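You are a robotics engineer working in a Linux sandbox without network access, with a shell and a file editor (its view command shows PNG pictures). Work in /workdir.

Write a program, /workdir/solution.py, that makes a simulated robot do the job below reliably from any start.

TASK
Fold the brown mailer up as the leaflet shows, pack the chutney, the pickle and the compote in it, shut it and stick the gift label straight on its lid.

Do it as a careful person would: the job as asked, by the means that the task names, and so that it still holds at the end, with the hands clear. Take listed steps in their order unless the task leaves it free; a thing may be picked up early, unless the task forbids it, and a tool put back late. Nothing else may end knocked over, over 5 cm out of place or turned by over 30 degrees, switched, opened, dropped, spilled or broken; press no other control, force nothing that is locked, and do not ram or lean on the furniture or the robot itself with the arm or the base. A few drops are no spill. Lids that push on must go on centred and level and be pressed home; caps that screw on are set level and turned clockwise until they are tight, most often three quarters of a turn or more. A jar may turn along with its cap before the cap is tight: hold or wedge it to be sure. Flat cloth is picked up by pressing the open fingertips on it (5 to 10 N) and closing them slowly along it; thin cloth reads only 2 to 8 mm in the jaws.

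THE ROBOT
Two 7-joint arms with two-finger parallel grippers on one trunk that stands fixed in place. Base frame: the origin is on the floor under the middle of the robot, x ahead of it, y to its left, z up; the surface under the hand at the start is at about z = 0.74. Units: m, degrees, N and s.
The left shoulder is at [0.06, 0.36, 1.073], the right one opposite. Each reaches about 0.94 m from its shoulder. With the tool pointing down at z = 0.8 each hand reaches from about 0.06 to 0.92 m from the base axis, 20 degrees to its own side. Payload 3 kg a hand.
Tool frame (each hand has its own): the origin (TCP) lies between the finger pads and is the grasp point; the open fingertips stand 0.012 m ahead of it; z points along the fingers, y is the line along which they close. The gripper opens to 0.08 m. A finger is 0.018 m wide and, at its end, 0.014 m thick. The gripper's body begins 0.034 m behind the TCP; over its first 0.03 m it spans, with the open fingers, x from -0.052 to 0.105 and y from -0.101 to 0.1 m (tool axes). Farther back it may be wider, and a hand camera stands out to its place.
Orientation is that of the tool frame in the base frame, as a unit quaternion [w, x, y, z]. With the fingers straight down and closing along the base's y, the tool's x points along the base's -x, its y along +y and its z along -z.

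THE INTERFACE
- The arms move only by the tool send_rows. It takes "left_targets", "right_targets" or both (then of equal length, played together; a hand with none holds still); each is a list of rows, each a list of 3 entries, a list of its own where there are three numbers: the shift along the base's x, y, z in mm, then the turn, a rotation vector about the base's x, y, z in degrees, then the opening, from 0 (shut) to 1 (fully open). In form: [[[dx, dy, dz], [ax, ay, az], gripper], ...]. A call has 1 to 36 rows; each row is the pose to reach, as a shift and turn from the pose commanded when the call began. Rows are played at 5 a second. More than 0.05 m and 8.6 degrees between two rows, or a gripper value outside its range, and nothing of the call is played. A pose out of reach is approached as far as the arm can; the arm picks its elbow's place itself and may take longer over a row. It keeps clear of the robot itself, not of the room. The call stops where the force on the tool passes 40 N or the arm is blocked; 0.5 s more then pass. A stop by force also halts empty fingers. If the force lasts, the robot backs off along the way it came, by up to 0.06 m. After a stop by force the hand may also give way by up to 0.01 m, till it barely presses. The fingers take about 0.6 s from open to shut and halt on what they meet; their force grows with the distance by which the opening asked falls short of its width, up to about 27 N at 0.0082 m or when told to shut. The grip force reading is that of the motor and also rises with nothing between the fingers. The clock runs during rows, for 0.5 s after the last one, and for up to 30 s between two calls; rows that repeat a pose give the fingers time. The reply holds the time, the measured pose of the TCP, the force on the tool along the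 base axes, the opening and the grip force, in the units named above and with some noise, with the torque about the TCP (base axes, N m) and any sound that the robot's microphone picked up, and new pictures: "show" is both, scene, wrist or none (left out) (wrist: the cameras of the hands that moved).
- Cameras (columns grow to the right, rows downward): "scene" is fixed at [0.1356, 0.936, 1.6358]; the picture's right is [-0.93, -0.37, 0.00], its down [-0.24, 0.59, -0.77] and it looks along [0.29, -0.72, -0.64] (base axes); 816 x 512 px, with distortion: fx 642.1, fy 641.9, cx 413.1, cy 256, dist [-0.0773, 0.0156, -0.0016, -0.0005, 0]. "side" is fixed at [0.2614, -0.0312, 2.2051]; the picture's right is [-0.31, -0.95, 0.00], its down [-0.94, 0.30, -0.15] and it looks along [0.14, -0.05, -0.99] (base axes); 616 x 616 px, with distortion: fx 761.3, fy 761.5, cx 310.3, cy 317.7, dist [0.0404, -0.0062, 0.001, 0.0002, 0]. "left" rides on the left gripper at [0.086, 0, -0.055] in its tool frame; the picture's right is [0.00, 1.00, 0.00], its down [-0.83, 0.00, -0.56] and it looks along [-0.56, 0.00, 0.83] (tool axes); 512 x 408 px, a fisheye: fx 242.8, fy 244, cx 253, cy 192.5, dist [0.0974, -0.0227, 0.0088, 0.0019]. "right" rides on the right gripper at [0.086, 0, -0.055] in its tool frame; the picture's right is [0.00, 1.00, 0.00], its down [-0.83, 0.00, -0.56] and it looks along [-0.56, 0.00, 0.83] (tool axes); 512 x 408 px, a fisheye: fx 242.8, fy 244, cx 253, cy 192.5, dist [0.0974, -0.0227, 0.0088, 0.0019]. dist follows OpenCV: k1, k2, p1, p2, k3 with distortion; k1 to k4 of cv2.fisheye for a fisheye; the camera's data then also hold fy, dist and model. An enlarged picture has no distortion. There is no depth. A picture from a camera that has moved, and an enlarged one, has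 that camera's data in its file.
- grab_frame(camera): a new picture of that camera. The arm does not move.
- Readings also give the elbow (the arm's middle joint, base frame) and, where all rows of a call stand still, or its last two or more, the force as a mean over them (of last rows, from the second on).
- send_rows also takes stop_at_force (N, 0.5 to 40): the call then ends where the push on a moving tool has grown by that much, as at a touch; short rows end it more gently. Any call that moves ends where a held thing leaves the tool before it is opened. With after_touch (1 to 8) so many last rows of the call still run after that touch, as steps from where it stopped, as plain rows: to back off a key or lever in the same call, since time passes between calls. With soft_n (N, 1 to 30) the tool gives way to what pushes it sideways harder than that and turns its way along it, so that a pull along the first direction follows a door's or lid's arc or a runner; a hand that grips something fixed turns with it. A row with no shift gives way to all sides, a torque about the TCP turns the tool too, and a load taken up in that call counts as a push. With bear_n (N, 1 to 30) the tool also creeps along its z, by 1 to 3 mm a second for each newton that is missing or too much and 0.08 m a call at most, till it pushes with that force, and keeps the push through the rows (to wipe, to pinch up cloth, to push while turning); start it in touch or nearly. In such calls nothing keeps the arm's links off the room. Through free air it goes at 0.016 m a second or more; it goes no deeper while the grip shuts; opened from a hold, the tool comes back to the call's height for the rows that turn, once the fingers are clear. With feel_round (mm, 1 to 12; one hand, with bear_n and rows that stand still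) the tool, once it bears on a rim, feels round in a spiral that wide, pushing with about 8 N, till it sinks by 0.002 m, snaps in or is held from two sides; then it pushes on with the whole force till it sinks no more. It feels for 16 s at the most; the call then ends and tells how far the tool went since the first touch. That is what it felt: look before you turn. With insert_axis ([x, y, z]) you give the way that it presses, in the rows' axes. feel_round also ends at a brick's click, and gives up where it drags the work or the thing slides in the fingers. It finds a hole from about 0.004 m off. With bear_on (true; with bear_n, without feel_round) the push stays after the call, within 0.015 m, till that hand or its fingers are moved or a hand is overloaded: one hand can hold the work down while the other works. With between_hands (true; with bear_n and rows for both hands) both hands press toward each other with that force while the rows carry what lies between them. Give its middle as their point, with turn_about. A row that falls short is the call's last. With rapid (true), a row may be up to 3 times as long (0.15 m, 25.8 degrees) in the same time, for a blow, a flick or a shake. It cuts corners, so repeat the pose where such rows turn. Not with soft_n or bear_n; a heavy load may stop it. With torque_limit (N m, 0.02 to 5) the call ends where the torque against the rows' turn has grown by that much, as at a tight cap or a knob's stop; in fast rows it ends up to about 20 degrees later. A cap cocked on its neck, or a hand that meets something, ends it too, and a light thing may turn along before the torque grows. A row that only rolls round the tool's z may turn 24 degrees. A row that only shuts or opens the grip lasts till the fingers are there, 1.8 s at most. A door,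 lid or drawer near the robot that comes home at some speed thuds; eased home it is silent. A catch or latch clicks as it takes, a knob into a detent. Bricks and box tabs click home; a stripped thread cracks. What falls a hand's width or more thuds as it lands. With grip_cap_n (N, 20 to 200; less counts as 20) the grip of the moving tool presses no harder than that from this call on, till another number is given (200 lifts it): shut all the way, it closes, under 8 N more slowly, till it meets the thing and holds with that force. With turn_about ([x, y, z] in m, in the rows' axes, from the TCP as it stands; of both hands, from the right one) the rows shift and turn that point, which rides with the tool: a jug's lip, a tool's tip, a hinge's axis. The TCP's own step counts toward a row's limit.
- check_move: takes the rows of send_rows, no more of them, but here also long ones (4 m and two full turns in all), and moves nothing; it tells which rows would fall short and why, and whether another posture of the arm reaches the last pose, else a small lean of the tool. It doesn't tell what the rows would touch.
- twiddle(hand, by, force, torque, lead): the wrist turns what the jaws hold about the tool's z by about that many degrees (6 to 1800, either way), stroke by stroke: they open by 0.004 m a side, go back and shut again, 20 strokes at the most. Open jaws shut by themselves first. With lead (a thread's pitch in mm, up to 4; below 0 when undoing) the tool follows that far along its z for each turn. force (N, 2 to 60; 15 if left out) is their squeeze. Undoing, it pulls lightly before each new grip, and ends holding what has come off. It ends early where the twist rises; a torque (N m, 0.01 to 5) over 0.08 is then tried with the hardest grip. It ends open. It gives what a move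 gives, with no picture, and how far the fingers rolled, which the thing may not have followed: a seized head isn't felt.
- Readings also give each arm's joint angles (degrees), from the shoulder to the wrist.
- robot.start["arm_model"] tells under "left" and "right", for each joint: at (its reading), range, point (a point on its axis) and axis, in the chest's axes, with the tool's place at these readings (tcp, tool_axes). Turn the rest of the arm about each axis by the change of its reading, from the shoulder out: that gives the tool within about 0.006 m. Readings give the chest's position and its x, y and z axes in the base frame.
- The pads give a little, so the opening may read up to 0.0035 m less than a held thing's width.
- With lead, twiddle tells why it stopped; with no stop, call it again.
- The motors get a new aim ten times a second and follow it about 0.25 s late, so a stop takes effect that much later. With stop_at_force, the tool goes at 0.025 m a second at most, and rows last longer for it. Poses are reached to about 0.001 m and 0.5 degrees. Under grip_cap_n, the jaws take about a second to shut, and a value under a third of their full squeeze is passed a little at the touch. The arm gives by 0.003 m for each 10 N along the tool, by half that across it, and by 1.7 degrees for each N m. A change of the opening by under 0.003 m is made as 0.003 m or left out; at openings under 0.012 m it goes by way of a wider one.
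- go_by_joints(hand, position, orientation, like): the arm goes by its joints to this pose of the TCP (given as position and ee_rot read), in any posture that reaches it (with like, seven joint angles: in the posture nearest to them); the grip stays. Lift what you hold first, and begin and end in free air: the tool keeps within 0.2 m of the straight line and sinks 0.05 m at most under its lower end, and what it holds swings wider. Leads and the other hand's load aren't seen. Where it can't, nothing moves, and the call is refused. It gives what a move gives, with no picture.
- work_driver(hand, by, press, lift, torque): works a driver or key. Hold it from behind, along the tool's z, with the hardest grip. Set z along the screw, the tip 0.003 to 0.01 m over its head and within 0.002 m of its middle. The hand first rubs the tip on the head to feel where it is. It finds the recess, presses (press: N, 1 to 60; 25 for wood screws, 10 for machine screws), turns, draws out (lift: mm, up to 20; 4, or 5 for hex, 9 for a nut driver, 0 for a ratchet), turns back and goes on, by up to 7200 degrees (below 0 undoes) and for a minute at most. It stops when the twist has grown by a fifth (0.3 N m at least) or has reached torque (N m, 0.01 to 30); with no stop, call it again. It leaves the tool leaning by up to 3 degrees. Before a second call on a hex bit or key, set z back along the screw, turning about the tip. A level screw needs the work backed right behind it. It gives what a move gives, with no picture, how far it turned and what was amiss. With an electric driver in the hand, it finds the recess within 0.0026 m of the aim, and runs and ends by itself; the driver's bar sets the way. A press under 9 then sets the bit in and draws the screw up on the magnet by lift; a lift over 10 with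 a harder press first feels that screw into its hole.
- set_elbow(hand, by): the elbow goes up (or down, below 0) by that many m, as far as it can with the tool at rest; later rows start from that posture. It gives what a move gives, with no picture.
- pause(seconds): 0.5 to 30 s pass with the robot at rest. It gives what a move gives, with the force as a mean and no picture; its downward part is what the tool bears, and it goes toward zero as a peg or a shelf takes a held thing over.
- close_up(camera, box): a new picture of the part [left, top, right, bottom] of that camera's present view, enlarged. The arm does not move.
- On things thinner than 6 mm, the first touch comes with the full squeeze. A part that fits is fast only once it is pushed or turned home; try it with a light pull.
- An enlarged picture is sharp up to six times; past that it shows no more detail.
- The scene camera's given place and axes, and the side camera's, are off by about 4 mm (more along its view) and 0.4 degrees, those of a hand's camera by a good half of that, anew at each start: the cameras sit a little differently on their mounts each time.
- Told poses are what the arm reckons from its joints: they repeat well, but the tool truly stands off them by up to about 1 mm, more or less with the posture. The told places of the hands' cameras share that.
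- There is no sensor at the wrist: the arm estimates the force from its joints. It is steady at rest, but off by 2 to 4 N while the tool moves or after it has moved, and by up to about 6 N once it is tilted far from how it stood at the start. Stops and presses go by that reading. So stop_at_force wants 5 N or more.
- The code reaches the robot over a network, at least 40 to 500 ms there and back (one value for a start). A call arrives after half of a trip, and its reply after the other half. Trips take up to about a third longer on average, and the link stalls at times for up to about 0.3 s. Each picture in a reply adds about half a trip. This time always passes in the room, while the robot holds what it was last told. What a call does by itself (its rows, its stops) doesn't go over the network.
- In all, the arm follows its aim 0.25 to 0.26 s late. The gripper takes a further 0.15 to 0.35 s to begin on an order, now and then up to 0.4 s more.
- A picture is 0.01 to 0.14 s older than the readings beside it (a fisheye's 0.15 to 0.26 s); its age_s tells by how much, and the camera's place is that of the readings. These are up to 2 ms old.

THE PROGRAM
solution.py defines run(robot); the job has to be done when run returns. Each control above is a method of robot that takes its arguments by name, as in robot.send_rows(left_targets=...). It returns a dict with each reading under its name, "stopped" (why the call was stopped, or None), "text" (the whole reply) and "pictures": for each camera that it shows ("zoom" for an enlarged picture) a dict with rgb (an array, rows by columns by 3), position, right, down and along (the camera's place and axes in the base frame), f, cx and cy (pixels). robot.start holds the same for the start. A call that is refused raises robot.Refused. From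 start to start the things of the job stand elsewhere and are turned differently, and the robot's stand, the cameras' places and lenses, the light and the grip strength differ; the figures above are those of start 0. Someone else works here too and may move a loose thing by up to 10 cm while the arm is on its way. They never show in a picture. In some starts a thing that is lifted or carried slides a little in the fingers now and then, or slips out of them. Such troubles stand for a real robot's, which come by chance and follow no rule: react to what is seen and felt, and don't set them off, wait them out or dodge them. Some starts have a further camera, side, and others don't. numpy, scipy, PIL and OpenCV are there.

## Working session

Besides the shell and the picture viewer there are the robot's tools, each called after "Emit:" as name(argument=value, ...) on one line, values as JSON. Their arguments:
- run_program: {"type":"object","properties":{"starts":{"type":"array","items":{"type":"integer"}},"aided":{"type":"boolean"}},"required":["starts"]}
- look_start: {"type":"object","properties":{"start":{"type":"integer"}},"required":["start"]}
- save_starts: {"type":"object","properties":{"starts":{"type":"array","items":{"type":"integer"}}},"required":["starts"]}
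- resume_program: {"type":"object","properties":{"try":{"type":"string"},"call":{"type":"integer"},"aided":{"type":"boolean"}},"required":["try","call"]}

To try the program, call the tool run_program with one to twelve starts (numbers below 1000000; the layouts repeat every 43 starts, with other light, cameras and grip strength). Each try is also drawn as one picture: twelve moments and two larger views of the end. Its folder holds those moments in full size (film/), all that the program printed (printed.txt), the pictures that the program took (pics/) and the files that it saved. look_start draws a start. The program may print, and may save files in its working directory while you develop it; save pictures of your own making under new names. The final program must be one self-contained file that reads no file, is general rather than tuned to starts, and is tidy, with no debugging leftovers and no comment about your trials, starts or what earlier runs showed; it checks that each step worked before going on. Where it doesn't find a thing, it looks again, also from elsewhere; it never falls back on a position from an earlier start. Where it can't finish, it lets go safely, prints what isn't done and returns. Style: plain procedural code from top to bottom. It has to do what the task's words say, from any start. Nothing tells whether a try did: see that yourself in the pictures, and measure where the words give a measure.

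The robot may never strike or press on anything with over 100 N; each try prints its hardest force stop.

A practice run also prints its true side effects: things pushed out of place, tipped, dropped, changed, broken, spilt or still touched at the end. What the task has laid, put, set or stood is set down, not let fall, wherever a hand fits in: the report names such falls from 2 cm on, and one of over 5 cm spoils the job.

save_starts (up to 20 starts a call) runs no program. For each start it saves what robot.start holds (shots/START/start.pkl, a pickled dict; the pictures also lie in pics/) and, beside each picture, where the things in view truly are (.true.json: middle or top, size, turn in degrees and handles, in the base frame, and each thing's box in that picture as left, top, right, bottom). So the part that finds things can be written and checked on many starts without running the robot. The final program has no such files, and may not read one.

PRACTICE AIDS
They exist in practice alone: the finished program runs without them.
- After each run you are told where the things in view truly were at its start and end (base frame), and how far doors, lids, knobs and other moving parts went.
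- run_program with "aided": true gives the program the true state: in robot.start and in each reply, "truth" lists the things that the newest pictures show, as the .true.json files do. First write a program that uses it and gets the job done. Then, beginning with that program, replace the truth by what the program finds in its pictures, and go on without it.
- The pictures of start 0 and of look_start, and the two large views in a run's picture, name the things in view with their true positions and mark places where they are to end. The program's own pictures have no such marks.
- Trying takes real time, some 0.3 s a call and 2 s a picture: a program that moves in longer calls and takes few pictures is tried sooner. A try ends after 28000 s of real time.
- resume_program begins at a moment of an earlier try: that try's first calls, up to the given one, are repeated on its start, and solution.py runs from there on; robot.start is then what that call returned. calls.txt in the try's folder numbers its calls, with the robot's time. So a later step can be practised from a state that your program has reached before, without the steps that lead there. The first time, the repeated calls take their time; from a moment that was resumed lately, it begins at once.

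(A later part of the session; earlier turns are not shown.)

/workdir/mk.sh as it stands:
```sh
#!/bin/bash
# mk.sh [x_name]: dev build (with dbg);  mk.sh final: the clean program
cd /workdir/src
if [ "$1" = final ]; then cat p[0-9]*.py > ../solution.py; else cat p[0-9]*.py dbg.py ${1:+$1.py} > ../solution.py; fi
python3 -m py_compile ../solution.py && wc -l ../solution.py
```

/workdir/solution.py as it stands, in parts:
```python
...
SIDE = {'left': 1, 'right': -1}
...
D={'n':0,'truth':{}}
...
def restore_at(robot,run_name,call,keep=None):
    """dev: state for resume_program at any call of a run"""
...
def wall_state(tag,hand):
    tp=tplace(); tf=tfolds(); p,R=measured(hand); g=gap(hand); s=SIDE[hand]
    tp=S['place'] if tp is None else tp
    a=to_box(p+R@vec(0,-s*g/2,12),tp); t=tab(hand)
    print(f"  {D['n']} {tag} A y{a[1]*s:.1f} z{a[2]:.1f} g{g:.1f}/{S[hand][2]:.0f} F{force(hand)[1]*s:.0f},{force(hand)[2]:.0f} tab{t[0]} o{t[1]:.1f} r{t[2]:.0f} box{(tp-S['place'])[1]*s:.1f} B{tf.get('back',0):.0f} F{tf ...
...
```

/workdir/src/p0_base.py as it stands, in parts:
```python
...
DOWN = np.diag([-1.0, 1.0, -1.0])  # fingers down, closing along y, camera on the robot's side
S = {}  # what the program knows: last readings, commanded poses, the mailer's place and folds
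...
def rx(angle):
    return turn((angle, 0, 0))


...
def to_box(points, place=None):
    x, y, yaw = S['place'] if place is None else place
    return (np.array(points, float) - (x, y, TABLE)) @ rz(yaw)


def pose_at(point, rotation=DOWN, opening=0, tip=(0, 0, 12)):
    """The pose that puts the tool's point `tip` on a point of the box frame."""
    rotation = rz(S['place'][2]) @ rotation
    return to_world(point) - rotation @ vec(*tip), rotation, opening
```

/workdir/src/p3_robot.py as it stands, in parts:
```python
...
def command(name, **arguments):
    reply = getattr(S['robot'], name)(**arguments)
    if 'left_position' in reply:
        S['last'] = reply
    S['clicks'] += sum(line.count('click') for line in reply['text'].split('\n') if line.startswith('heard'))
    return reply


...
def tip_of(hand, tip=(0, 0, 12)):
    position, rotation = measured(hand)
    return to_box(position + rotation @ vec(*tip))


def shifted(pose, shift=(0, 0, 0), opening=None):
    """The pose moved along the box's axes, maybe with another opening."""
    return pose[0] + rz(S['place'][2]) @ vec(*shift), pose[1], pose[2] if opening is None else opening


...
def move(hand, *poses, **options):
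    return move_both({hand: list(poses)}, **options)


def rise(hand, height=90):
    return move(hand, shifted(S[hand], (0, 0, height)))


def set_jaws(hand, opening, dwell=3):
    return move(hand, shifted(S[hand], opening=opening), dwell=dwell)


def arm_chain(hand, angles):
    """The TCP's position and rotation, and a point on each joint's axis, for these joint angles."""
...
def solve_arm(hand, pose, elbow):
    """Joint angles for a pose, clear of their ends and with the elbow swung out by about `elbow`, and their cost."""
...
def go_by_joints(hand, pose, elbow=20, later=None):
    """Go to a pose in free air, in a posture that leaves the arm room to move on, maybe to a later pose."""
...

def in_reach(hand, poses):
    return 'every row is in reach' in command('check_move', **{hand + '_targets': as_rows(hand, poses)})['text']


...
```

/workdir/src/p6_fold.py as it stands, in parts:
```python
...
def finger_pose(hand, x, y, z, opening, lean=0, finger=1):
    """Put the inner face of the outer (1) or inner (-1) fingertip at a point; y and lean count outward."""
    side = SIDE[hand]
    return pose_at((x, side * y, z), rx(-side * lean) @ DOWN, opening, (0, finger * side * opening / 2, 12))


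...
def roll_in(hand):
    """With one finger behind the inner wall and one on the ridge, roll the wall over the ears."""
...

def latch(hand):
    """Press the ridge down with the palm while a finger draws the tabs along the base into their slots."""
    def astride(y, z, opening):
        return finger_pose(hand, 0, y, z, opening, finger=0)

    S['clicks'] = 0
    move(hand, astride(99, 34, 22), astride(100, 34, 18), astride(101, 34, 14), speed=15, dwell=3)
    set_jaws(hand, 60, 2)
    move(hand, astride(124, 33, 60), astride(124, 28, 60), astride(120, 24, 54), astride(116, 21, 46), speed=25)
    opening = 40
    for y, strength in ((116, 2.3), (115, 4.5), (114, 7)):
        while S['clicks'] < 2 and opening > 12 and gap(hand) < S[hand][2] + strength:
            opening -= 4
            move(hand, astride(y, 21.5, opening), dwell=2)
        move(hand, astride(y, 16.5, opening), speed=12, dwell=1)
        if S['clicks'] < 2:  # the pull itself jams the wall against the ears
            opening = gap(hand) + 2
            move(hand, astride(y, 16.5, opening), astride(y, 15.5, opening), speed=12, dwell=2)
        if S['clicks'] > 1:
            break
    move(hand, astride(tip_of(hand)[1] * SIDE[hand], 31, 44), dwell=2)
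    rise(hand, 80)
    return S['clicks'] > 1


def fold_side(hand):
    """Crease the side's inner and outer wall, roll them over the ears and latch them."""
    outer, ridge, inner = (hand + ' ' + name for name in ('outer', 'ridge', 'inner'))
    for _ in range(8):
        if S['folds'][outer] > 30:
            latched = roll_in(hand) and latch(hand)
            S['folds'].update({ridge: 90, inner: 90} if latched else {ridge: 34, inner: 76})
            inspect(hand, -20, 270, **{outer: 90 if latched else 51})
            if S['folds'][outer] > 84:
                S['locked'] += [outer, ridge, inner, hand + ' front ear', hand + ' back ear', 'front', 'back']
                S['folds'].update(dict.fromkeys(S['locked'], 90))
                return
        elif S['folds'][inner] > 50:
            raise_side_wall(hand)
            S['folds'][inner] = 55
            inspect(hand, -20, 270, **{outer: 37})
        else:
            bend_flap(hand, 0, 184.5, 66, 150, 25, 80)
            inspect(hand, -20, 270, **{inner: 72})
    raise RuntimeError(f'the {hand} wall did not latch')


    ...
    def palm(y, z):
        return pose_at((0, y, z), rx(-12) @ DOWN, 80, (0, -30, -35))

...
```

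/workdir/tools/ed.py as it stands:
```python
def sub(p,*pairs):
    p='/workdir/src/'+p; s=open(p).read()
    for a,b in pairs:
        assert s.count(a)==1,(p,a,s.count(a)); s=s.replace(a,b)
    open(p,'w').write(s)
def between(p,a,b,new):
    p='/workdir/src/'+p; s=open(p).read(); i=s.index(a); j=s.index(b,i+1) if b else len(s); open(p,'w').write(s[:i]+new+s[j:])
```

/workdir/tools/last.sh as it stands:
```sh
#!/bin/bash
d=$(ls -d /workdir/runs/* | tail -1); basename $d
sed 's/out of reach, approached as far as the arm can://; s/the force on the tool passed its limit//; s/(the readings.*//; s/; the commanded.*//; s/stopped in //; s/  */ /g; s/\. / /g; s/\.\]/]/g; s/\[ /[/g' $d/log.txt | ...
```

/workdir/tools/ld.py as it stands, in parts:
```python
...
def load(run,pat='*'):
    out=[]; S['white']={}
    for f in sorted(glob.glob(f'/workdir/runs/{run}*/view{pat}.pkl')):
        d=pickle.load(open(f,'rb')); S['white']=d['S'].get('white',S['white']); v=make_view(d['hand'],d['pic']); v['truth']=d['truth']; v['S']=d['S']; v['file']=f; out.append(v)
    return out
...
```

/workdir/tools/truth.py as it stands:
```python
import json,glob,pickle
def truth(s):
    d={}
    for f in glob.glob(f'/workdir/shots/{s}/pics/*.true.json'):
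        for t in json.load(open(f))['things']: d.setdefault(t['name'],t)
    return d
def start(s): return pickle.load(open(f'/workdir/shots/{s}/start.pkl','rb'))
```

```bash
cd /workdir; cat src/dbg.py; cat src/p9_run.py; cat src/p5_clear.py
```

```text
# ================================================================ DEV ONLY
import pickle, json, glob, time as _time
np.set_printoptions(precision=1, suppress=True, linewidth=220)
D={'n':0,'truth':{}}
_command=command
def command(name,**k):
    D['n']+=1
    try: r=_command(name,**k)
    except Exception as e: print('  REFUSED',D['n'],name,str(e)[:200]); raise
    if 'truth' in r:
        t=r['truth']; t=t['things'] if isinstance(t,dict) else t; D['truth']={x['name']:x for x in t}
    if name in('send_rows','go_by_joints','pause'):
        for l in r['text'].split('\n'):
            if l.startswith('heard'): print('  SOUND',D['n'],l)
            if 'out of reach' in l: print('  SHORT',D['n'],l[:160])
        if r['stopped']: print('  STOP',D['n'],r['stopped'][:100])
    return r
_make_view=make_view
def make_view(hand,picture):
    v=_make_view(hand,picture); v['n']=D['n']
    pickle.dump({'hand':hand,'pic':picture,'truth':D['truth'],'S':{k:S[k] for k in('place','folds','mount','white')}},open(f"view{D['n']:03d}{hand[0]}.pkl",'wb'))
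    return v
TN={'back':'back wall','front':'front wall','lid':'lid','tuck':'tuck flap'}
for _h in HANDS: TN.update({_h+' back ear':_h+' back ear',_h+' front ear':_h+' front ear',_h+' outer':_h+' outer wall',_h+' ridge':_h+' wall top',_h+' inner':_h+' inner wall',_h+' wing':_h+' lid wing'})
def tfolds(): return {k:D['truth']['brown mailer '+n]['now'] for k,n in TN.items() if 'brown mailer '+n in D['truth']}
def tplace():
    t=D['truth']; A=[];B=[]
    piv={'':(0,0),' back wall':(66.5,0),' front wall':(-66.5,0),' left outer wall':(0,108.4),' right outer wall':(0,-108.4)}
    flat={' lid':(135.4,0),' tuck flap':(265.2,0),' left wall top':(0,177.4),' right wall top':(0,-177.4),' left inner wall':(0,184.2),' right inner wall':(0,-184.2),' left back ear':(101.7,105),' right back ear':(101.7,-105),' left front ear':(-101.7,105),' right front ear':(-101.7,-105),' left lid wing':(198.7,97),' right lid wing':(198.7,-97)}
    for n,p in {**piv,**flat}.items():
        x=t.get('brown mailer'+n)
        if x is None: continue
        q=x.get('pivot',x['centre'])
        if n in flat and q[2]>0.7425: continue
        A.append(p); B.append(np.array(q[:2])*1000)
    m=t.get('brown mailer')
    if len(A)<2 and not m: return None
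    A=np.array(A,float); B=np.array(B); a=A-A.mean(0); b=B-B.mean(0); sn=(a[:,0]*b[:,1]-a[:,1]*b[:,0]).sum(); cs=(a*b).sum()
    if m: sn+=3000*sin(m['yaw']+90); cs+=3000*cos(m['yaw']+90)
    yaw=np.degrees(np.arctan2(sn,cs))
    return np.r_[B.mean(0)-rz(yaw)[:2,:2]@A.mean(0),yaw]
def ab(n): return ''.join(w[0] for w in n.split()) if ' ' in n else n[0].upper()
def elbows(): return [round(swivel(h,arm_chain(h,S['last'][h+'_joint angles'])[2])) for h in HANDS]
def others(tag):
    names=JARS if 'jar' in tag else ('gift label',) if 'label' in tag else ()
    tp=tplace(); tp=S['place'] if tp is None else tp
    return [f"{n[:4]}{to_box(np.array(t['centre'])*1000,tp).round()}"+(f"t{t['tilt']}" if t.get('tilt') else '')+(f" yaw{(t['yaw']-tp[2])%180-90:.0f} z{np.array(t['foot_top_z'])*1000-740}" if n[0]=='g' else '') for n,t in D['truth'].items() if n in names]
def note(tag,*more):
    tp=tplace(); tf=tfolds()
    fs=' '.join(f"{ab(k)}={v:.0f}"+(f"/{tf[k]:.0f}" if k in tf and abs(tf[k]-v)>1.5 else '') for k,v in S['folds'].items() if (abs(v)>1.5 and abs(v-90.5)>2.5) or abs(tf.get(k,v)-v)>2.5)
    print(f"[{D['n']} {S['last']['time_s']:.0f}s] {tag}",*more,'|',S['place'] if tp is None else S['place']-tp,fs,'| F',force('left').round(),force('right').round(),'sw',elbows(),*others(tag))
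import builtins, copy, traceback, functools
LOG=open("log.txt","w") if "OFFLINE" not in globals() else None
def print(*a,**k): builtins.print(*a,**k,file=LOG,flush=True)
def traced(name,extra=lambda r:''):
    f=globals()[name]
    def g(*a,**k):
        r=f(*a,**k); note(name,*[x for x in a if isinstance(x,(str,list,tuple))][:3],extra(r)); return r
    g.__name__=name; globals()[name]=g
_fit=fit_mailer
def fit_mailer(*a,**k):
    r=_fit(*a,**k)
    D['fit']=r[3],r[4]
    if r[4]<0.8: print('   fit',r[3],round(r[4],2),r[0])
    return r
for _n in ('pick_jar','set_jar_down','put_aside','slide_blank','lift_flap','bend_flap','raise_wall','hold_both_walls','raise_side_wall','roll_in','latch','hold_left_ridge','choose_workplace','shift_tray','jars_in_box','push_jar','clamp_wing','release_wing','straighten_wing','hold_tuck_flap','bend_tuck_flap','lower_lid','spot_label','label_drift','peel_label','lay_label','label_on_lid','press_label'): traced(_n,lambda r:'' if r is None else r)
traced('observe',lambda r:'%d %.2f'%D['fit'])
for _n in globals().get('TRACE',()): traced(_n)
_mb=move_both
def move_both(paths,*a,**k):
    r=_mb(paths,*a,**k)
    if D.get('verbose') or not r:
        tf=tfolds(); print('    mv',D['n'],*[f"{h[0]}{tip_of(h)} g{gap(h):.1f} F{force(h).round()}" for h in paths],' '.join(f'{ab(k)}={v:.0f}' for k,v in tf.items() if abs(v)>1.5 and abs(v-90.5)>2.5))
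    return r
def run(robot):
    first=0
    if robot.start['time_s']>0:
        best=(1e9,)
        for f in sorted(glob.glob('/workdir/runs/*/stage*.pkl')):
            d=pickle.load(open(f,'rb')); l=d['S']['last']
            e=abs(l['time_s']-robot.start['time_s'])*.3+sum(1000*np.linalg.norm(np.subtract(l[h+'_position'],robot.start[h+'_position'])) for h in HANDS)
            if e<=best[0]: best=(e,f,d)
        builtins.print('resume',best[:2]); S.update({'clicks':0,'carrier':None,'shoulder':{'left':vec(60,360),'right':vec(60,-360)},**best[2]['S']},robot=robot,last=robot.start); first=best[2]['i']; D['n']=best[2]['n']
    else: start_up(robot)
    try:
        for i,step in list(enumerate(STEPS))[first:]:
            pickle.dump({'i':i,'n':D['n'],'S':{k:({a:b for a,b in v.items() if a!='pictures'} if k=='last' else v) for k,v in S.items() if k!='robot'}},open(f'stage{i}.pkl','wb'))
            print('== STAGE',i,step.__name__,'after call',D['n']); step()
        builtins.print('DONE')
    except Exception as e:
        print(traceback.format_exc()); builtins.print('FAILED in',step.__name__,repr(e)[:200]); let_go()
    for c in ('scene','side'):
        try: cv2.imwrite(f'end_{c}.png',command('grab_frame',camera=c)['pictures'][c]['rgb'][:,:,::-1])
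        except Exception: pass
    note('end')
def restore_at(robot,run_name,call,keep=None):
    """dev: state for resume_program at any call of a run"""
    ds=[pickle.load(open(f,'rb')) for f in glob.glob(f'/workdir/runs/{run_name}/stage*.pkl')]
    d=max((d for d in ds if d['n']<=call),key=lambda d:d['n']); S.update({'clicks':0,'carrier':None,'shoulder':{'left':vec(60,360),'right':vec(60,-360)},**d['S']},robot=robot,last=robot.start); D['n']=call
    vs=[f for f in sorted(glob.glob(f'/workdir/runs/{run_name}/view*.pkl')) if d['n']<int(f[-8:-5])<=call]
    if vs: S.update(pickle.load(open(vs[-1],'rb'))['S'])
    if d['n']<call:
        for h in HANDS:
            if h!=keep: S[h]=(*measured(h),gap(h))
    command('pause',seconds=0.5)
def tab(hand):
    tf=tfolds(); o,r,i=(tf.get(hand+' '+n,np.nan) for n in('outer','ridge','inner'))
    return (vec(108.5,1.5)+69*along(o)+6.8*along(o+r)+69.3*along(o+r+i)).round(1),o,r,i
def wall_state(tag,hand):
    tp=tplace(); tf=tfolds(); p,R=measured(hand); g=gap(hand); s=SIDE[hand]
    tp=S['place'] if tp is None else tp
    a=to_box(p+R@vec(0,-s*g/2,12),tp); t=tab(hand)
    print(f"  {D['n']} {tag} A y{a[1]*s:.1f} z{a[2]:.1f} g{g:.1f}/{S[hand][2]:.0f} F{force(hand)[1]*s:.0f},{force(hand)[2]:.0f} tab{t[0]} o{t[1]:.1f} r{t[2]:.0f} box{(tp-S['place'])[1]*s:.1f} B{tf.get('back',0):.0f} F{tf.get('front',0):.0f} H{force(OTHER[hand])[2]:.0f}")
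_mb2=move_both
def move_both(paths,*a,**k):
    r=_mb2(paths,*a,**k)
    if D.get('wall'): wall_state('',D['wall'])
    return r
# ---------------------------------------------------------------- the job

STEPS = [survey, make_room, crease_blank, stand_walls, fold_left, fold_right, pack, shut, stick_label]


def run(robot):
    start_up(robot)
    for number, step in enumerate(STEPS):
        try:
            step()
        except (RuntimeError, robot.Refused) as trouble:
            print(f'Stopped, as {trouble}.')
            print('Not done:', ', '.join(left.__name__.replace('_', ' ') for left in STEPS[number:]))
            let_go()
            return
    print('The mailer is folded, packed, shut and labelled.')
# ---------------------------------------------------------------- making room

GRIP_HEIGHT = 30  # of the fingertips over a jar's foot


def jar_pose(place, height, grip, opening):
    yaw, lean = grip
    return vec(*place[:2], TABLE + height + 12), rz(yaw) @ ry(lean) @ DOWN, opening


def holds_jar():
    return abs(gap('left') - 2 * JAR_RADIUS) < 6


def spot_jars():
    """Update the jars' places from the left hand's camera; gives the names of those seen."""
    seen = find_jars(look('left')[0], S['left'][0], 240, 1)
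    pairs = sorted((np.linalg.norm((jar - known) / (70, 70, 8)), name, number)
                   for name, known in S['jars'].items() for number, jar in enumerate(seen))
    matched = {}
    for distance, name, number in pairs:
        if distance < 3.5 and name not in matched and number not in matched.values():
            matched[name] = number
            S['jars'][name] = vec(*seen[number][:2], S['jars'][name][2])
    return matched


def choose_grip(name, place, leans=(0, 10, 20, 30, -10, -20)):
    """The hand's yaw and lean that keep the open fingers clear of the other jars and the wrist in reach."""
    def merit(grip):
        yaw, lean = grip
        fingers = [place[:2] + along(yaw + 90) * reach for reach in (-47, 47)]
        room = min([np.linalg.norm(finger - jar[:2]) for finger in fingers
                    for other, jar in S['jars'].items() if other != name] + [52])
        return room - 0.03 * abs(yaw) - 0.8 * abs(lean) - 2 * strain(place[:2] + 210 * sin(lean) * along(yaw))

    return max(((yaw, lean) for yaw in range(-75, 76, 15) for lean in leans), key=merit)


def pick_jar(name):
    """Take a jar by its sides with the left hand and lift it a little; gives the hand's lean."""
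    for shift in ((0, 0), (0, 0), (-70, 0), (0, 90), (70, 0), (0, 0), (0, -40), (0, 0)):
        aim = S['jars'][name][:2] + shift
        grip = choose_grip(name, aim)
        hover('left', jar_pose(aim, 130, grip, 80))
        if name not in spot_jars() or np.linalg.norm(S['jars'][name][:2] - aim) > 20:
            continue
        place = S['jars'][name]
        if move('left', jar_pose(place, 70, grip, 80), jar_pose(place, GRIP_HEIGHT, grip, 80), speed=100):
            set_jaws('left', 0)
            if holds_jar() and rise('left', 15) and holds_jar():
                S['carrier'] = 'left'
                return grip[1]
        set_jaws('left', 80)
    raise RuntimeError(f'the {name} could not be picked up')


def set_jar_down(place, floor, grip, opening):
    """Lower the held jar till it stands, and let go; False if it was lost before."""
    move('left', jar_pose(place, floor + GRIP_HEIGHT + 12, grip, 0), speed=100)
    move('left', jar_pose(place, floor + GRIP_HEIGHT - 1, grip, 0), speed=20)
    held = holds_jar()
    set_jaws('left', opening)
    S['carrier'] = None
    return held


def put_aside(name, lean, route):
    """Stand the held jar on a free spot left of the mailer; False if it was lost on the way."""
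    spot = parking_spot(name, route)
    grip = choose_grip(name, spot, [lean])
    hover('left', jar_pose(spot, 90, grip, 0), 100)
    S['jars'][name][:2] = spot[:2]
    return holds_jar() and set_jar_down(spot, 0, grip, 80)


def park_jar(name, route):
    for _ in range(3):
        if put_aside(name, pick_jar(name), route):
            return
    raise RuntimeError(f'the {name} could not be moved aside')


def slide_blank(route):
    """Press a fingertip on each side wall and slide the blank along the route."""
    def tips(height):
        return {hand: [pose_at((0, side * 150, height))] for hand, side in SIDE.items()}

    move_both(tips(8))
    S['unloaded'] = {hand: force(hand)[2] for hand in HANDS}
    move_both(tips(0), speed=15)
    for hand in HANDS:
        press_down(hand, 12)
    held = {hand: (to_box(S[hand][0]), rz(-S['place'][2]) @ S[hand][1]) for hand in HANDS}
    move_both({hand: [(to_world(point, place), rz(place[2]) @ rotation, 0) for place in route[1:]]
               for hand, (point, rotation) in held.items()}, speed=45)
    S['place'] = vec(*(measured('left')[0] + measured('right')[0])[:2] / 2, route[-1][2])


def view_blank():
    for poses in ({hand: [shifted(S[hand], (0, 0, max(TABLE + 150 - S[hand][0][2], 0)))] for hand in HANDS},
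                  {hand: [pose_at((0, side * 150, 150))] for hand, side in SIDE.items()}):
        move_both(poses, speed=220)
    observe(HANDS)


def make_room():
    """Move the jars that are in the way, then slide the blank to where both hands can work on it."""
    goal = choose_workplace()
    for _ in range(8):
        route = plan_slide(goal)
        hindering = [name for name, jar in S['jars'].items() if in_the_way(vec(*jar[:2], TABLE)[None], route)[0]]
        if hindering:
            hover('right', (vec(450, -330, TABLE + 220), DOWN, 80))
            for name in hindering:
                park_jar(name, route)
        expected = S['place']
        view_blank()
        if np.linalg.norm(S['place'] - expected) > 15:
            continue
        if (abs(S['place'] - goal) < (8, 12, 2.5)).all():
            return
        slide_blank(plan_slide(goal))
        view_blank()
    raise RuntimeError('the mailer could not be slid to a free place')
```

```bash
cd /workdir; tools/last.sh 170; cat src/p1_model.py | head -70
```

```text
092_start5
[256 499s] roll_in left True | [0 0.5 -0.1] lbe=93/90 lo=37/90 lr=0/12 li=55/140 rbe=93/96 ri=24 rw=0/-3 | F [0 -3 2] [-1 1 21] sw [16, 42]
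 256 A y80.9 z33.1 g28.6/28 F-3,2 tab[74.1 16 ] o90.4 r12 box-0.5 B0 F0 H21
 257 A y92.2 z33.5 g17.0/14 F-3,1 tab[87.8 8.7] o90.4 r35 box-0.5 B0 F0 H21
 258 A y71.4 z34.3 g60.4/60 F-0,1 tab[64.8 23 ] o87.9 r24 box-0.5 B0 F0 H20
 259 A y94.7 z28.0 g46.1/46 F9,22 tab[94.2 3.8] o90.4 r71 box-0.5 B0 F0 H20
 260 A y96.7 z28.0 g37.7/36 F3,21 tab[96.3 3.8] o90.4 r69 box-0.5 B0 F0 H20
 261 A y97.4 z27.9 g34.0/32 F-0,22 tab[97.2 3.7] o90.4 r69 box-0.5 B0 F0 H20
 262 A y98.3 z28.0 g30.8/28 F-2,19 tab[98.5 3.7] o90.4 r69 box-0.5 B0 F0 H20
 263 A y98.3 z28.0 g30.3/28 F-1,35 tab[98.9 3.6] o90.4 r69 box-0.5 B0 F0 H20
 STOP 264 row 4 (left hand): at 41 N 
 265 A y95.5 z28.7 g32.6/32 F-1,4 tab[94.2 4.8] o89.7 r63 box1.5 B0 F0 H26
 266 A y96.1 z27.9 g30.4/28 F-3,19 tab[94.8 3.8] o90.0 r71 box1.5 B0 F0 H25
 267 A y97.1 z27.9 g27.2/24 F-5,19 tab[96.6 3.8] o90.3 r69 box1.5 B0 F0 H25
 268 A y98.5 z27.9 g23.1/20 F-7,21 tab[99 3.7] o90.3 r69 box1.5 B0 F0 H25
 SOUND 269 heard: click, click
 269 A y99.8 z26.9 g17.9/16 F-9,17 tab[102.1 2.3] o89.7 r81 box2.3 B0 F0 H25
 270 A y100.1 z25.7 g17.7/16 F-5,30 tab[102.2 1.2] o89.6 r90 box2.3 B0 F0 H24
 271 A y88.0 z29.6 g43.5/44 F-1,-0 tab[101 1.4] o89.6 r89 box2.5 B0 F0 H25
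 272 A y87.9 z109.6 g43.5/44 F-0,-0 tab[101 1.4] o89.6 r89 box2.5 B0 F0 H25
[272 533s] latch left True | [-0 -2.5 -0.6] lbe=93/90 lo=37/90 lr=0/89 li=55/90 rbe=93/90 rfe=91/88 ri=24 | F [-1 -0 -0] [1 2 25] sw [26, 42]
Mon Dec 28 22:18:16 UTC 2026
# ---------------------------------------------------------------- the mailer's panels

def mirrored(half):
    return half + [(x, -y) for x, y in half[::-1]]


def cut_panels():
    """Each panel of the flat blank: parent, a point on its crease, outward direction, outline."""
    panels = {
        'base': (None, (0, 0), (1, 0), mirrored([(-66.5, 108.5), (66.5, 108.5)])),
        'back': ('base', (66.5, 0), (1, 0), mirrored([(66.5, 104.5), (135.5, 104.5)])),
        'front': ('base', (-66.5, 0), (-1, 0),
                  mirrored([(-124, 0), (-127.5, 8), (-135.5, 11.5), (-135.5, 104.5), (-66.5, 104.5)])),
        'lid': ('back', (135.5, 0), (1, 0), mirrored([(135.5, 97), (265.5, 97)])),
        'tuck': ('lid', (265.5, 0), (1, 0),
                 mirrored([(265.5, 92), (307, 92), (317, 89.3), (324.3, 82), (327, 72)])),
    }
    ear = [(70.5, 105), (132, 105), (131.5, 141.5), (117, 167), (70.5, 167)]
    inner = [(64, 184.3), (60.8, 251), (47, 251), (47, 253.5), (22, 253.5), (22, 251)]
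    wing = [(258.5, 97), (237, 156.5), (193, 156.5), (164, 138.5), (151, 126.5), (144, 117), (139.5, 106),
            (138.5, 97)]
    for hand, side in SIDE.items():
        for name, parent, crease, outline in (
                ('back ear', 'back', 105, ear),
                ('front ear', 'front', 105, [(-x, y) for x, y in ear]),
                ('outer', 'base', 108.5, [(67.5, 108.5), (67.5, 177.5), (-67.5, 177.5), (-67.5, 108.5)]),
                ('ridge', hand + ' outer', 177.5, [(64, 177.5), (64, 184.3), (-64, 184.3), (-64, 177.5)]),
                ('inner', hand + ' ridge', 184.3, inner + [(-x, y) for x, y in inner[::-1]]),
                ('wing', 'lid', 97, wing)):
            panels[hand + ' ' + name] = (parent, (0, side * crease), (0, side),
                                         [(x, side * y) for x, y in outline])
    return panels


def outline_marks(panels):
    """Points every few mm round each panel: panel number, place and direction of the edge."""
    marks = []
    for number, panel in enumerate(panels.values()):
        corners = np.array(panel[3], float)
        for a, b in zip(corners, np.roll(corners, -1, 0)):
            length = np.linalg.norm(b - a)
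            count = int(np.ceil(length / 4))
            marks += [(number, *(a + (b - a) * (i + 0.5) / count), *(b - a) / length) for i in range(count)]
    marks = np.array(marks)
    return marks[:, 0].astype(int), np.pad(marks[:, 1:3], ((0, 0), (0, 1))), np.pad(marks[:, 3:], ((0, 0), (0, 1)))


PANELS = cut_panels()
MARK_PANEL, MARK_POINT, MARK_DIRECTION = outline_marks(PANELS)


def panel_frames(folds):
    """Rotations and shifts that take each panel from the flat blank to its folded place."""
    frames = {None: (np.eye(3), np.zeros(3))}
    for name, (parent, crease, outward, _) in PANELS.items():
        rotation, shift = frames[parent]
        bend = turn(vec(outward[1], -outward[0], 0) * folds[name])
        pivot = vec(*crease, 1.5)
        frames[name] = rotation @ bend, shift + rotation @ (pivot - bend @ pivot)
    return [np.array([frames[name][i] for name in PANELS]) for i in (0, 1)]


def folded(points, panel, place, folds):
    """Where points of the flat blank, each on the panel of that number, are in the world."""
    rotations, shifts = panel_frames(folds)
    return to_world(np.einsum('nij,nj->ni', rotations[panel], points) + shifts[panel], place)
```

```bash
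cd /workdir; cat tools/ld.py; grep -n "go_by_joints" src/p*.py; grep -c go_by runs/090_start41/calls.txt; grep go_by runs/090_start41/calls.txt | cut -c1-260; cat src/p7_pack.py
```

```text
import sys,time,glob,pickle; sys.path.insert(0,'/workdir/tools')
from truth import truth,start
for f in sorted(glob.glob('/workdir/src/p[0-9]*.py')): exec(open(f).read())
OFFLINE=1; _mv=make_view; CW=choose_workplace
exec(open('/workdir/src/dbg.py').read()); make_view=_mv
def load(run,pat='*'):
    out=[]; S['white']={}
    for f in sorted(glob.glob(f'/workdir/runs/{run}*/view{pat}.pkl')):
        d=pickle.load(open(f,'rb')); S['white']=d['S'].get('white',S['white']); v=make_view(d['hand'],d['pic']); v['truth']=d['truth']; v['S']=d['S']; v['file']=f; out.append(v)
    return out
def restore(v):
    import copy; S.update(copy.deepcopy(v['S'])); D['truth']=v['truth']
def draw(v,scale=2,place=None,folds=None):
    im=cv2.resize((v['rgb']-4).clip(0,255).astype(np.uint8)[:,:,::-1],None,fx=scale,fy=scale,interpolation=cv2.INTER_CUBIC)
    place=S['place'] if place is None else place; folds=folds or S['folds']
    for u in model_mask(v,place,folds)[1][2]: cv2.circle(im,tuple(((u+.5)*scale-.5).round().astype(int).tolist()),0,(0,0,255),-1)
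    for u in find_edges(v,place,folds,4)[3]: cv2.circle(im,tuple(((u+.5)*scale-.5).round().astype(int).tolist()),1,(0,255,0),-1)
    return im
src/p3_robot.py:150:def go_by_joints(hand, pose, elbow=20, later=None):
src/p3_robot.py:154:        command('go_by_joints', hand=hand, position=(pose[0] / 1000).tolist(), orientation=[w, x, y, z],
src/p3_robot.py:185:        go_by_joints(hand, above)
src/p6_fold.py:160:    go_by_joints('right', shifted(above, (0, -70, 110)), 10)
src/p6_fold.py:262:    go_by_joints('left', palm(107, 200), 35)
src/p6_fold.py:282:    go_by_joints('right', finger_pose('right', -20, 270, 170, 80, finger=0),
src/p7_pack.py:68:    go_by_joints('left', pose_at((-20, 300, 200), DOWN, 80), 0)
src/p7_pack.py:105:    go_by_joints(hand, side_pose(hand, 95, 280, 230, S[hand][2], 14), 10)
src/p7_pack.py:148:    go_by_joints('left', top_pose(100, 320, S['left'][2], 25, 14, 250), 30)
src/p8_label.py:29:    go_by_joints('right', pose_at((0, -340, 320), DOWN, 80))
src/p8_label.py:51:        go_by_joints('right', above, 10, before)
src/p8_label.py:74:    go_by_joints('right', at(far_end - 54, 150), 10)
3
275 442.1 s go_by_joints
395 662.3 s go_by_joints
398 670.5 s go_by_joints
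# ---------------------------------------------------------------- packing

PACKING = {'chutney': (4, 0), 'pickle': (-24, 30), 'compote': (-24, -33)}  # where the fingers fit beside each jar


def shift_tray():
    """Take the tray by its right wall and slide it to where the lid and the label are in easy reach."""
    places = np.array([(x, y, 0) for x in range(440, 541, 5) for y in np.arange(-200, 1, 10) + S['place'][1]])
    tray = np.array([to_world(rectangle(-67, 67, -110, 110), place) for place in places])
    goal = places[np.argmin(shortfall('inland', tray, 15) + shortfall('clearance', tray, 80)
                            + np.linalg.norm(places[:, :2] - (465, 30), axis=1) / 10)]
    for _ in range(3):
        if (abs(S['place'] - goal) < (15, 30, 5)).all():
            return
        hover('right', finger_pose('right', -15, 105, 45, 45, finger=0))
        move('right', finger_pose('right', -15, 105, 45, 45, finger=0))
        set_jaws('right', 0)
        S['place'] = goal
        move('right', finger_pose('right', -15, 105, 45, 0, finger=0), speed=60)
        set_jaws('right', 45)
        inspect('right', -20, 270)


def jars_in_box():
    """The places, in the box frame, of the jars that stand in the tray."""
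    hover('left', pose_at((-15, 0, 150), DOWN, 80))
    seen = find_jars(look('left')[0], S['place'], 140, 1, JAR_HEIGHT + 3)
    places = [to_box((x, y, TABLE))[:2] for x, y, _ in seen]
    return [place for place in places if (abs(place) < (50, 85)).all()]


def round_the_wing(place, opening):
    """Poses at carrying height from above a jar's place to the tray, clear of the lid's upright wing."""
    x, y, _ = to_box(vec(*place[:2], TABLE))
    return [pose_at((*point, 120), DOWN, opening) for point in ((x, max(y, 290)), (-30, max(y, 290)), (-30, 230))]


def push_jar(start, end, opening):
    """Lower the fingertips into the tray at `start` and push on to `end`."""
    move('left', pose_at((*start, 62), DOWN, opening))
    move('left', pose_at((*start, 30), DOWN, opening), pose_at((*end, 30), DOWN, opening), speed=60)
    back = 0.75 * vec(*end) + 0.25 * vec(*start)
    move('left', pose_at((*back, 32), DOWN, opening), pose_at((*back, 90), DOWN, opening))


def pack_jar(name):
    before = len(jars_in_box())
    for _ in range(5):
        move('left', *round_the_wing(S['jars'][name], 80)[::-1], speed=220)
        lean = pick_jar(name)
        if lean:  # a leaning hand doesn't fit in the tray
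            put_aside(name, lean, [S['place']])
            rise('left')
            move('left', *round_the_wing(S['jars'][name], 80), speed=220)
            continue
        rise('left', 75)
        move('left', *round_the_wing(S['jars'][name], 0), speed=200)
        observe(['right'])
        if holds_jar():
            move('left', pose_at((*PACKING[name], 120)))
            set_jar_down(to_world((*PACKING[name], 0)), 3, (S['place'][2], 0), 60)
        if len(jars_in_box()) > before:
            return
    raise RuntimeError(f'the {name} is not in the box')


def pack():
    go_by_joints('left', pose_at((-20, 300, 200), DOWN, 80), 0)
    shift_tray()
    hover('right', finger_pose('right', -20, 345, 170, 80, finger=0))
    pack_jar('chutney')
    push_jar((-42, 0), (0, 0), 24)
    pack_jar('pickle')
    push_jar((-24, -18), (-24, 15), 0)
    pack_jar('compote')


# ---------------------------------------------------------------- shutting the lid

LID_HINGE, LID_LENGTH = vec(66.5, 70.5), 130  # x and z of the hinge


def side_pose(hand, x, y, z, opening, thickness=0):
    """The hand lies level and comes from its own side; the front finger's tip is at this point."""
    side = SIDE[hand]
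    return pose_at((x, side * y, z), rx(-side * 90) @ rz(90 * side) @ DOWN, opening,
                   (0, side * (opening / 2 + thickness), 12))


def top_pose(x, z, opening, lean=0, thickness=0, y=0, finger=1):
    """The left hand closes along the box's x; its front (1) or back (-1) finger's tip is at this point."""
    return pose_at((x, y, z), ry(lean) @ rz(-90) @ DOWN, opening, (0, -finger * (opening / 2 + thickness), 12))


def outer_face(angle, length):
    """A point on the outer face of a flap of the upright lid, which is bent toward the robot by `angle`."""
    return length * along(angle + 90) + 1.5 * along(angle)


def clamp_wing(hand):
    """Sweep the wing round and squeeze it flat on the lid."""
    def behind(angle, length, opening, thickness=0):
        return side_pose(hand, *(vec(66.5, 97) + outer_face(angle, length)), 155, opening, thickness)

    go_by_joints(hand, side_pose(hand, 95, 280, 230, S[hand][2], 14), 10)
    move(hand, side_pose(hand, 95, 200, 155, 60, 14), side_pose(hand, 95, 142, 155, 60, 14))
    move(hand, *(behind(angle, 47, 60, 14) for angle in range(0, 91, 15)),
         *(behind(*step) for step in ((100, 35, 60), (115, 37, 55), (130, 38, 48), (145, 38, 38), (160, 38, 26),
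                                      (170, 38, 14))), side_pose(hand, 66.5, 59, 155, 0), speed=80, dwell=3)
    return gap(hand) > 4.5


def release_wing(hand):
    move(hand, side_pose(hand, 51.5, 59, 155, 30), side_pose(hand, 36.5, 59, 155, 60), dwell=1)
    move(hand, side_pose(hand, 36.5, 200, 155, 60))


def straighten_wing():
    """The long squeeze leaves the right wing bent too far in; a finger round its edge draws it back."""
    def hook(x, y, yaw=37):
        return pose_at((x, -y, 150), rz(-yaw) @ rx(80) @ rz(-90) @ DOWN, 0, (0, 14, 12))

    if move('right', hook(-25, 130, 10), hook(-25, 50), hook(21, 50)):
        move('right', hook(21, 79), speed=50, dwell=1)
        move('right', hook(0, 79))
    move('right', hook(-25, 79), hook(-25, 130, 10), side_pose('right', 36.5, 280, 230, 0))


def hold_tuck_flap():
    hover('left', top_pose(31.5, 305, 70, y=290))
    move('left', top_pose(31.5, 305, 70), top_pose(31.5, 235, 70), speed=200)
    move('left', top_pose(66.5, 235, 0), dwell=3)
    move('left', top_pose(66.5, 231, 0), speed=20)
    return gap('left') > 1.2


def tuck_claw(lid):
    """The front finger holds the tuck flap bent under, the back finger lies on the lid."""
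    tip = outer_face(118, 38) + (0, LID_LENGTH)
    return top_pose(*(LID_HINGE + rz(lid)[:2, :2] @ tip), (1.5 - tip[0]) / cos(50), 50 - lid)


def bend_tuck_flap():
    def behind(angle, length, thickness=0):
        return top_pose(*(LID_HINGE + (0, LID_LENGTH) + outer_face(angle, length)), 70,
                        np.interp(angle, (30, 100), (25, 50)), thickness)

    go_by_joints('left', top_pose(100, 320, S['left'][2], 25, 14, 250), 30)
    return (move('left', top_pose(100, 320, 70, 25, 14), top_pose(88, 245, 70, 25, 14))
            and move('left', *(behind(angle, 45, 14) for angle in (0, 15, 30, 45)),
                     *(behind(angle, 38) for angle in (55, 70, 85, 100, 118)), tuck_claw(0), speed=80, dwell=2))


def lower_lid():
    """Swing the lid down till the tuck flap is inside the front wall, then press it home."""
    move('left', *map(tuck_claw, np.linspace(0, 55, 8)))
    move('left', *map(tuck_claw, (60, 65, 70)), speed=60)
    reach = np.linalg.norm(tip_of('left', (0, S['left'][2] / 2, 12))[::2] - LID_HINGE)
    move('left', *(top_pose(*(LID_HINGE + outer_face(lid, reach + further)), opening, lean, finger=-1)
                   for lid, further, lean, opening in ((72, 3, -18, 70), (76, 8, -12, 80), (82, 12, -6, 80),
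                                                       (87, 16, 0, 80), (90, 16, 0, 80), (94, 16, 0, 80))),
         speed=30, dwell=2)
    rise('left', 70)


def shut():
    hover('left', pose_at((-20, 290, 200), DOWN, 80))
    observe(HANDS)
    if not (hold_tuck_flap() and clamp_wing('right')):
        raise RuntimeError('the right wing could not be creased')
    move('right', side_pose('right', 66.5, 59, 151, 0), speed=20)
    move('left', top_pose(41.5, 235, 50), dwell=2)
    move('left', top_pose(41.5, 315, 50), top_pose(41.5, 315, 50, y=290), speed=200)
    if not clamp_wing('left'):
        raise RuntimeError('the left wing could not be creased')
    release_wing('left')
    move('left', side_pose('left', 36.5, 280, 230, 60))
    if not bend_tuck_flap():
        raise RuntimeError('the tuck flap could not be bent')
    release_wing('right')
    straighten_wing()
    lower_lid()
    closing = ('lid', 'tuck', 'left wing', 'right wing')
    inspect('left', -20, 200, **dict.fromkeys(closing, 90))
    if min(S['folds'][name] for name in closing) < 78:
        raise RuntimeError('the lid is not shut')
    S['locked'] += closing
    S['folds'].update(dict.fromkeys(closing, 90))
```

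```bash
cd /workdir; cat > /tmp/a.py <<'E'
exec(open('/workdir/tools/ld.py').read())
P=builtins.print
for st in (41,33,22,37):
    d=pickle.load(open(f'runs/090_start{st}/stage5.pkl','rb')); S.update(d['S'])
    pose=pose_at((0,107,200), rx(-12) @ DOWN, 80, (0, -30, -35))
    q0=np.array(S['last']['left_joint angles']); q1=solve_arm('left',pose,35)[0]
    P(st,S['place'],q0,q1)
    for t in np.linspace(0,1,7):
        p,R,j=arm_chain('left',q0+t*(q1-q0)); P('   ',to_box(p).round(),R[:,2].round(2), R[:,0].round(2))
E
python3 /tmp/a.py; grep -n "STAGE 5" -A6 runs/090_start41/log.txt | cut -c1-200
```

```text
41 [481.2  61.6   2.3] [ 82.5 -31.2 -85.9 153.2 -51.5  41.7  41. ] [-73.   35.1  85.6 147.3 -43.9  34.7  50.8]
    [-15. 272. 147.] [ 0.  0. -1.] [-1. -0. -0.]
    [ 18. 308. 208.] [ 0.2  0.2 -1. ] [-1.  -0.  -0.2]
    [ 23. 319. 198.] [ 0.1  0.4 -0.9] [-1.  -0.  -0.2]
    [  5. 309. 135.] [ 0.   0.5 -0.9] [-1.  0. -0.]
    [-26. 267.  70.] [-0.1  0.3 -0.9] [-1.   0.   0.1]
    [-37. 191.  66.] [-0.1  0.1 -1. ] [-1.   0.   0.1]
    [  0. 129. 160.] [ 0.  -0.2 -1. ] [-1. -0.  0.]
33 [447.6 172.    0.2] [ 59.8 -28.5 -80.4 156.7 -48.2  39.4  21.1] [ 79.2 -35.2 -83.7 155.9 -41.   36.5  32.5]
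    [-17. 269. 147.] [-0.  0. -1.] [-1.  0.  0.]
    [-11. 246. 149.] [ 0. -0. -1.] [-1.  0. -0.]
    [ -6. 223. 151.] [ 0.  -0.1 -1. ] [-1.  0. -0.]
    [ -3. 200. 153.] [ 0.  -0.1 -1. ] [-1.  0. -0.]
    [ -0. 176. 155.] [ 0.  -0.1 -1. ] [-1. -0. -0.]
    [  1. 153. 157.] [ 0.  -0.2 -1. ] [-1. -0. -0.]
    [  0. 129. 160.] [ 0.  -0.2 -1. ] [-1. -0.  0.]
22 [454.9 119.4   1.5] [ 38.4 -12.6 -46.5 161.6 -19.2  28.5  11.3] [ 90.  -35.  -86.6 154.1 -43.   34.9  42.5]
    [-22. 266. 147.] [ 0. -0. -1.] [-1. -0. -0.]
    [ -9. 245. 162.] [ 0. -0. -1.] [-1. -0. -0.]
    [ -1. 223. 173.] [ 0.1 -0.1 -1. ] [-1.  -0.  -0.1]
    [  5. 201. 178.] [ 0.1 -0.1 -1. ] [-1.  -0.  -0.1]
    [  7. 177. 178.] [ 0.1 -0.1 -1. ] [-1.  -0.  -0.1]
    [  6. 154. 172.] [ 0.  -0.2 -1. ] [-1. -0. -0.]
    [ -0. 129. 160.] [ 0.  -0.2 -1. ] [-1. -0. -0.]
37 [475.   99.3   4.1] [ 13.2  -8.4 -14.5 160.9  -4.4  27.2   6.7] [ 97.  -34.9 -90.2 151.1 -43.9  34.5  48.1]
    [-22. 265. 147.] [ 0. -0. -1.] [-1.  -0.1 -0. ]
    [ -3. 245. 178.] [ 0.1 -0.  -1. ] [-1.  -0.1 -0.1]
    [  9. 224. 202.] [ 0.1 -0.1 -1. ] [-1.  -0.1 -0.1]
    [ 16. 202. 214.] [ 0.1 -0.1 -1. ] [-1.  -0.1 -0.1]
    [ 17. 179. 212.] [ 0.1 -0.1 -1. ] [-1.  -0.1 -0.1]
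    [ 13. 154. 194.] [ 0.1 -0.2 -1. ] [-1.  -0.1 -0.1]
    [  0. 129. 160.] [ 0.  -0.2 -1. ] [-1.  -0.1 -0. ]
113:== STAGE 5 fold_right after call 397
114-[404 678s] hold_left_ridge  | [ 6.5 44.6  0. ] lr=90/87 lw=0/6 rfe=91/81 ri=23 | F [-3.  1. 14.] [-0.  1.  2.] sw [28, -1]
115-   fit 107 0.41 [474.3  61.    1.6]
116-[408 681s] observe ['right'] 244 0.93 | [ 0.2 -1.8 -0.5] lr=90/87 lw=0/6 rfe=91/81 ri=24 | F [-3.  1. 14.] [-0.  1.  2.] sw [28, -1]
117-[412 691s] bend_flap right  | [ -0.4 -13.1   0. ] lr=90/87 li=90/93 rbe=93/83 rfe=91/81 ri=24/67 | F [-4.  2. 17.] [-0.  2.  3.] sw [28, 3]
118-[415 694s] observe ['right'] right inner 223 0.94 | [ 1.3 -1.1 -0.7] lr=90/87 li=90/93 lw=0/6 ri=71/67 | F [-4.  2. 16.] [-0.  2.  2.] sw [28, 0]
119-[420 705s] raise_side_wall right  | [ 1.  -0.7 -0.7] lr=90/87 li=90/93 ro=0/37 ri=71/54 | F [-3.  1. 16.] [1. 1. 1.] sw [28, 0]
```

```bash
cd /workdir; cat > /tmp/e.py <<'E'
exec(open('/workdir/tools/ed.py').read())
between('p3_robot.py','def go_by_joints','def in_reach','''def go_by_joints(hand, pose, elbow=20, later=None):
    """Go to a pose in free air, in a posture that leaves the arm room to move on, maybe to a later pose.

    The hand sags on its way to a very different posture, so such a way is taken higher up.
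    """
    goal = solve_arm(hand, later or pose, elbow)[0]
    heights = [arm_chain(hand, angles)[0][2] for angles in np.linspace(S['last'][hand + '_joint angles'], goal, 9)]
    sag = max(np.linspace(heights[0], heights[-1], 9) - heights)
    lift = min(sag + 30, 130) * (sag > 20)
    if lift:
        rise(hand, lift)
    x, y, z, w = Rotation.from_matrix(pose[1]).as_quat()
    try:
        command('go_by_joints', hand=hand, position=((pose[0] + (0, 0, lift)) / 1000).tolist(),
                orientation=[w, x, y, z], like=goal.tolist())
        S[hand] = (pose[0] + (0, 0, lift), pose[1], S[hand][2])
    except S['robot'].Refused:
        move(hand, shifted(pose, (0, 0, lift)))
    if lift:
        rise(hand, -lift)


''')
between('p6_fold.py','def latch(hand)','def fold_side','''def latch(hand):
    """Press the ridge with the palm again and again, while a finger draws the tabs on toward their slots.

    Too hard a pull jams the wall against the ears, so the finger eases off again in the end.
    """
    def astride(y, z, opening):
        return finger_pose(hand, 0, y, z, opening, finger=0)

    S['clicks'] = 0
    move(hand, astride(99, 34, 22), astride(100, 34, 18), astride(101, 34, 14), speed=15, dwell=3)
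    for y in (116, 114, 118):
        set_jaws(hand, 60, 2)
        move(hand, astride(y + 8, 33, 60), astride(y + 8, 28, 60), astride(y + 4, 24, 54), astride(y, 21, 46), speed=25)
        for opening in (36, 32, 28, 24, 20, 16, 20, 24):
            move(hand, astride(y, 24, S[hand][2]), *[astride(y, 24, opening)] * 3, astride(y, 18, opening),
                 speed=15, dwell=1)
            if S['clicks'] > 1:
                break
        move(hand, astride(tip_of(hand)[1] * SIDE[hand], 33, 44), dwell=2)
        if S['clicks'] > 1:
            break
    rise(hand, 80)
    return S['clicks'] > 1


''')
sub('p6_fold.py',("""    go_by_joints('left', palm(107, 200), 35)
    move('left', palm(107, 82))
""","""    go_by_joints('left', palm(200, 200), 35, palm(107, 80))
    move('left', palm(107, 180), palm(107, 82))
"""))
E
python3 /tmp/e.py; cat > src/x_latch.py <<'E'
def run(robot):
    restore_at(robot,'090_start5',251,'right'); S['folds'].update({'left outer':37,'left inner':55})
    k=int(open('/workdir/counter.txt').read()); open('/workdir/counter.txt','w').write(str(k+1))
    S['place'][1]+=(0,-2,2)[k%3]
    roll_in('left'); D['wall']='left'; wall_state('','left')
    latch('left')
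E
echo 0 > counter.txt; ./mk.sh x_latch; grep -n "def go_by_joints" -A3 solution.py | head
```

```text
1649 ../solution.py
506:def go_by_joints(hand, pose, elbow=20, later=None):
507-    """Go to a pose in free air, in a posture that leaves the arm room to move on, maybe to a later pose.
508-
509-    The hand sags on its way to a very different posture, so such a way is taken higher up.
```

Emit:
resume_program(try="090_start5", call=251, aided=true)

```text
start 5: the program ran to its end; ended at 562 s after 30 calls; force stops 2, the hardest at 40 N; side effects: jam box right front ear is still touched; jam box right back ear is still touched; picture: runs/093_start5/film.png
truly, at the start (base frame, m): brown mailer middle [0.416, -0.031, 0.741], turned -98.0 degrees; chutney middle [0.6, 0.178, 0.762], turned -58.0 degrees; brown mailer inside top [0.419, -0.032, 0.743], turned -98.0 degrees; pickle middle [0.714, 0.156, 0.762], turned 87.0 degrees; compote middle [0.379, 0.396, 0.762], turned -85.0 degrees; gift label middle [0.602, -0.409, 0.815], turned -122.0 degrees; brown mailer left inner wall middle [0.444, 0.185, 0.741], turned to 0.0 degrees (shut 90.0, open 0.0); brown mailer right back ear middle [0.497, -0.178, 0.741], turned to 0.0 degrees (shut 90.0, open 0.0); brown mailer left wall top middle [0.439, 0.148, 0.741], turned to 0.0 degrees (shut 90.0, open 0.0); brown mailer right outer wall middle [0.397, -0.173, 0.741], turned to 0.0 degrees (shut 90.0, open 0.0); brown mailer back wall middle [0.516, -0.044, 0.741], turned to -0.0 degrees (shut 90.0, open 0.0); brown mailer right lid wing middle [0.599, -0.179, 0.741], turned to 0.0 degrees (shut 90.0, open 0.0); brown mailer right wall top middle [0.392, -0.21, 0.741], turned to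 0.0 degrees (shut 90.0, open 0.0); brown mailer left outer wall middle [0.434, 0.111, 0.741], turned to 0.0 degrees (shut 90.0, open 0.0); brown mailer lid middle [0.614, -0.057, 0.741], turned to -0.0 degrees (shut 90.0, open 0.0); brown mailer right inner wall middle [0.387, -0.247, 0.741], turned to 0.0 degrees (shut 90.0, open 0.0)
truly, at the end (base frame, m): brown mailer middle [0.455, 0.068, 0.742], turned -87.0 degrees; chutney middle [0.535, 0.46, 0.762], turned -58.0 degrees; brown mailer inside top [0.459, 0.069, 0.743], turned -87.0 degrees; pickle middle [0.624, 0.491, 0.762], turned 103.0 degrees; compote middle [0.608, 0.401, 0.762], turned -84.0 degrees; gift label middle [0.602, -0.409, 0.815], turned -122.0 degrees; brown mailer right back ear middle [0.496, -0.034, 0.774], turned to 90.9 degrees (shut 90.0, open 0.0); brown mailer left wall top middle [0.45, 0.173, 0.811], turned to 88.7 degrees (shut 90.0, open 0.0); brown mailer right front ear middle [0.423, -0.039, 0.775], turned to 88.5 degrees (shut 90.0, open 0.0); brown mailer left lid wing middle [0.515, 0.194, 0.877], turned to -1.5 degrees (shut 90.0, open 0.0); brown mailer right outer wall middle [0.462, -0.074, 0.742], turned to 0.6 degrees (shut 90.0, open 0.0); brown mailer left outer wall middle [0.45, 0.177, 0.776], turned to 89.6 degrees (shut 90.0, open 0.0); brown mailer left inner wall middle [0.45, 0.17, 0.777], turned to 90.7 degrees (shut 90.0, open 0.0); brown mailer right lid wing middle [0.527, -0.051, 0.877], turned to -2.7 degrees (shut 90.0, open 0.0); brown mailer left front ear middle [0.413, 0.172, 0.775], turned to 89.6 degrees (shut 90.0, open 0.0); brown mailer left back ear middle [0.486, 0.175, 0.774], turned to 89.6 degrees (shut 90.0, open 0.0)
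truly, parts that move: brown mailer left inner wall turns from 90 (shut) to 0 (open) degrees: 0 at the start, 0 to 140.4 on the way, 90.7 at the end; brown mailer right back ear turns from 90 (shut) to 0 (open) degrees: 0 at the start, 0 to 95.7 on the way, 90.9 at the end; brown mailer left wall top turns from 90 (shut) to 0 (open) degrees: 0 at the start, -0.3 to 89.9 on the way, 88.7 at the end; brown mailer right outer wall turns from 90 (shut) to 0 (open) degrees: 0 at the start, 0 to 0.6 on the way, 0.6 at the end; brown mailer back wall turns from 90 (shut) to 0 (open) degrees: -0 at the start, -0 to 91.3 on the way, 91.3 at the end; brown mailer right lid wing turns from 90 (shut) to 0 (open) degrees: 0 at the start, -3.4 to 0 on the way, -2.7 at the end; brown mailer right wall top turns from 90 (shut) to 0 (open) degrees: 0 at the start, 0 to 0.5 on the way, 0.5 at the end; brown mailer left outer wall turns from 90 (shut) to 0 (open) degrees: 0 at the start, 0 to 90.4 on the way, 89.6 at the end
```

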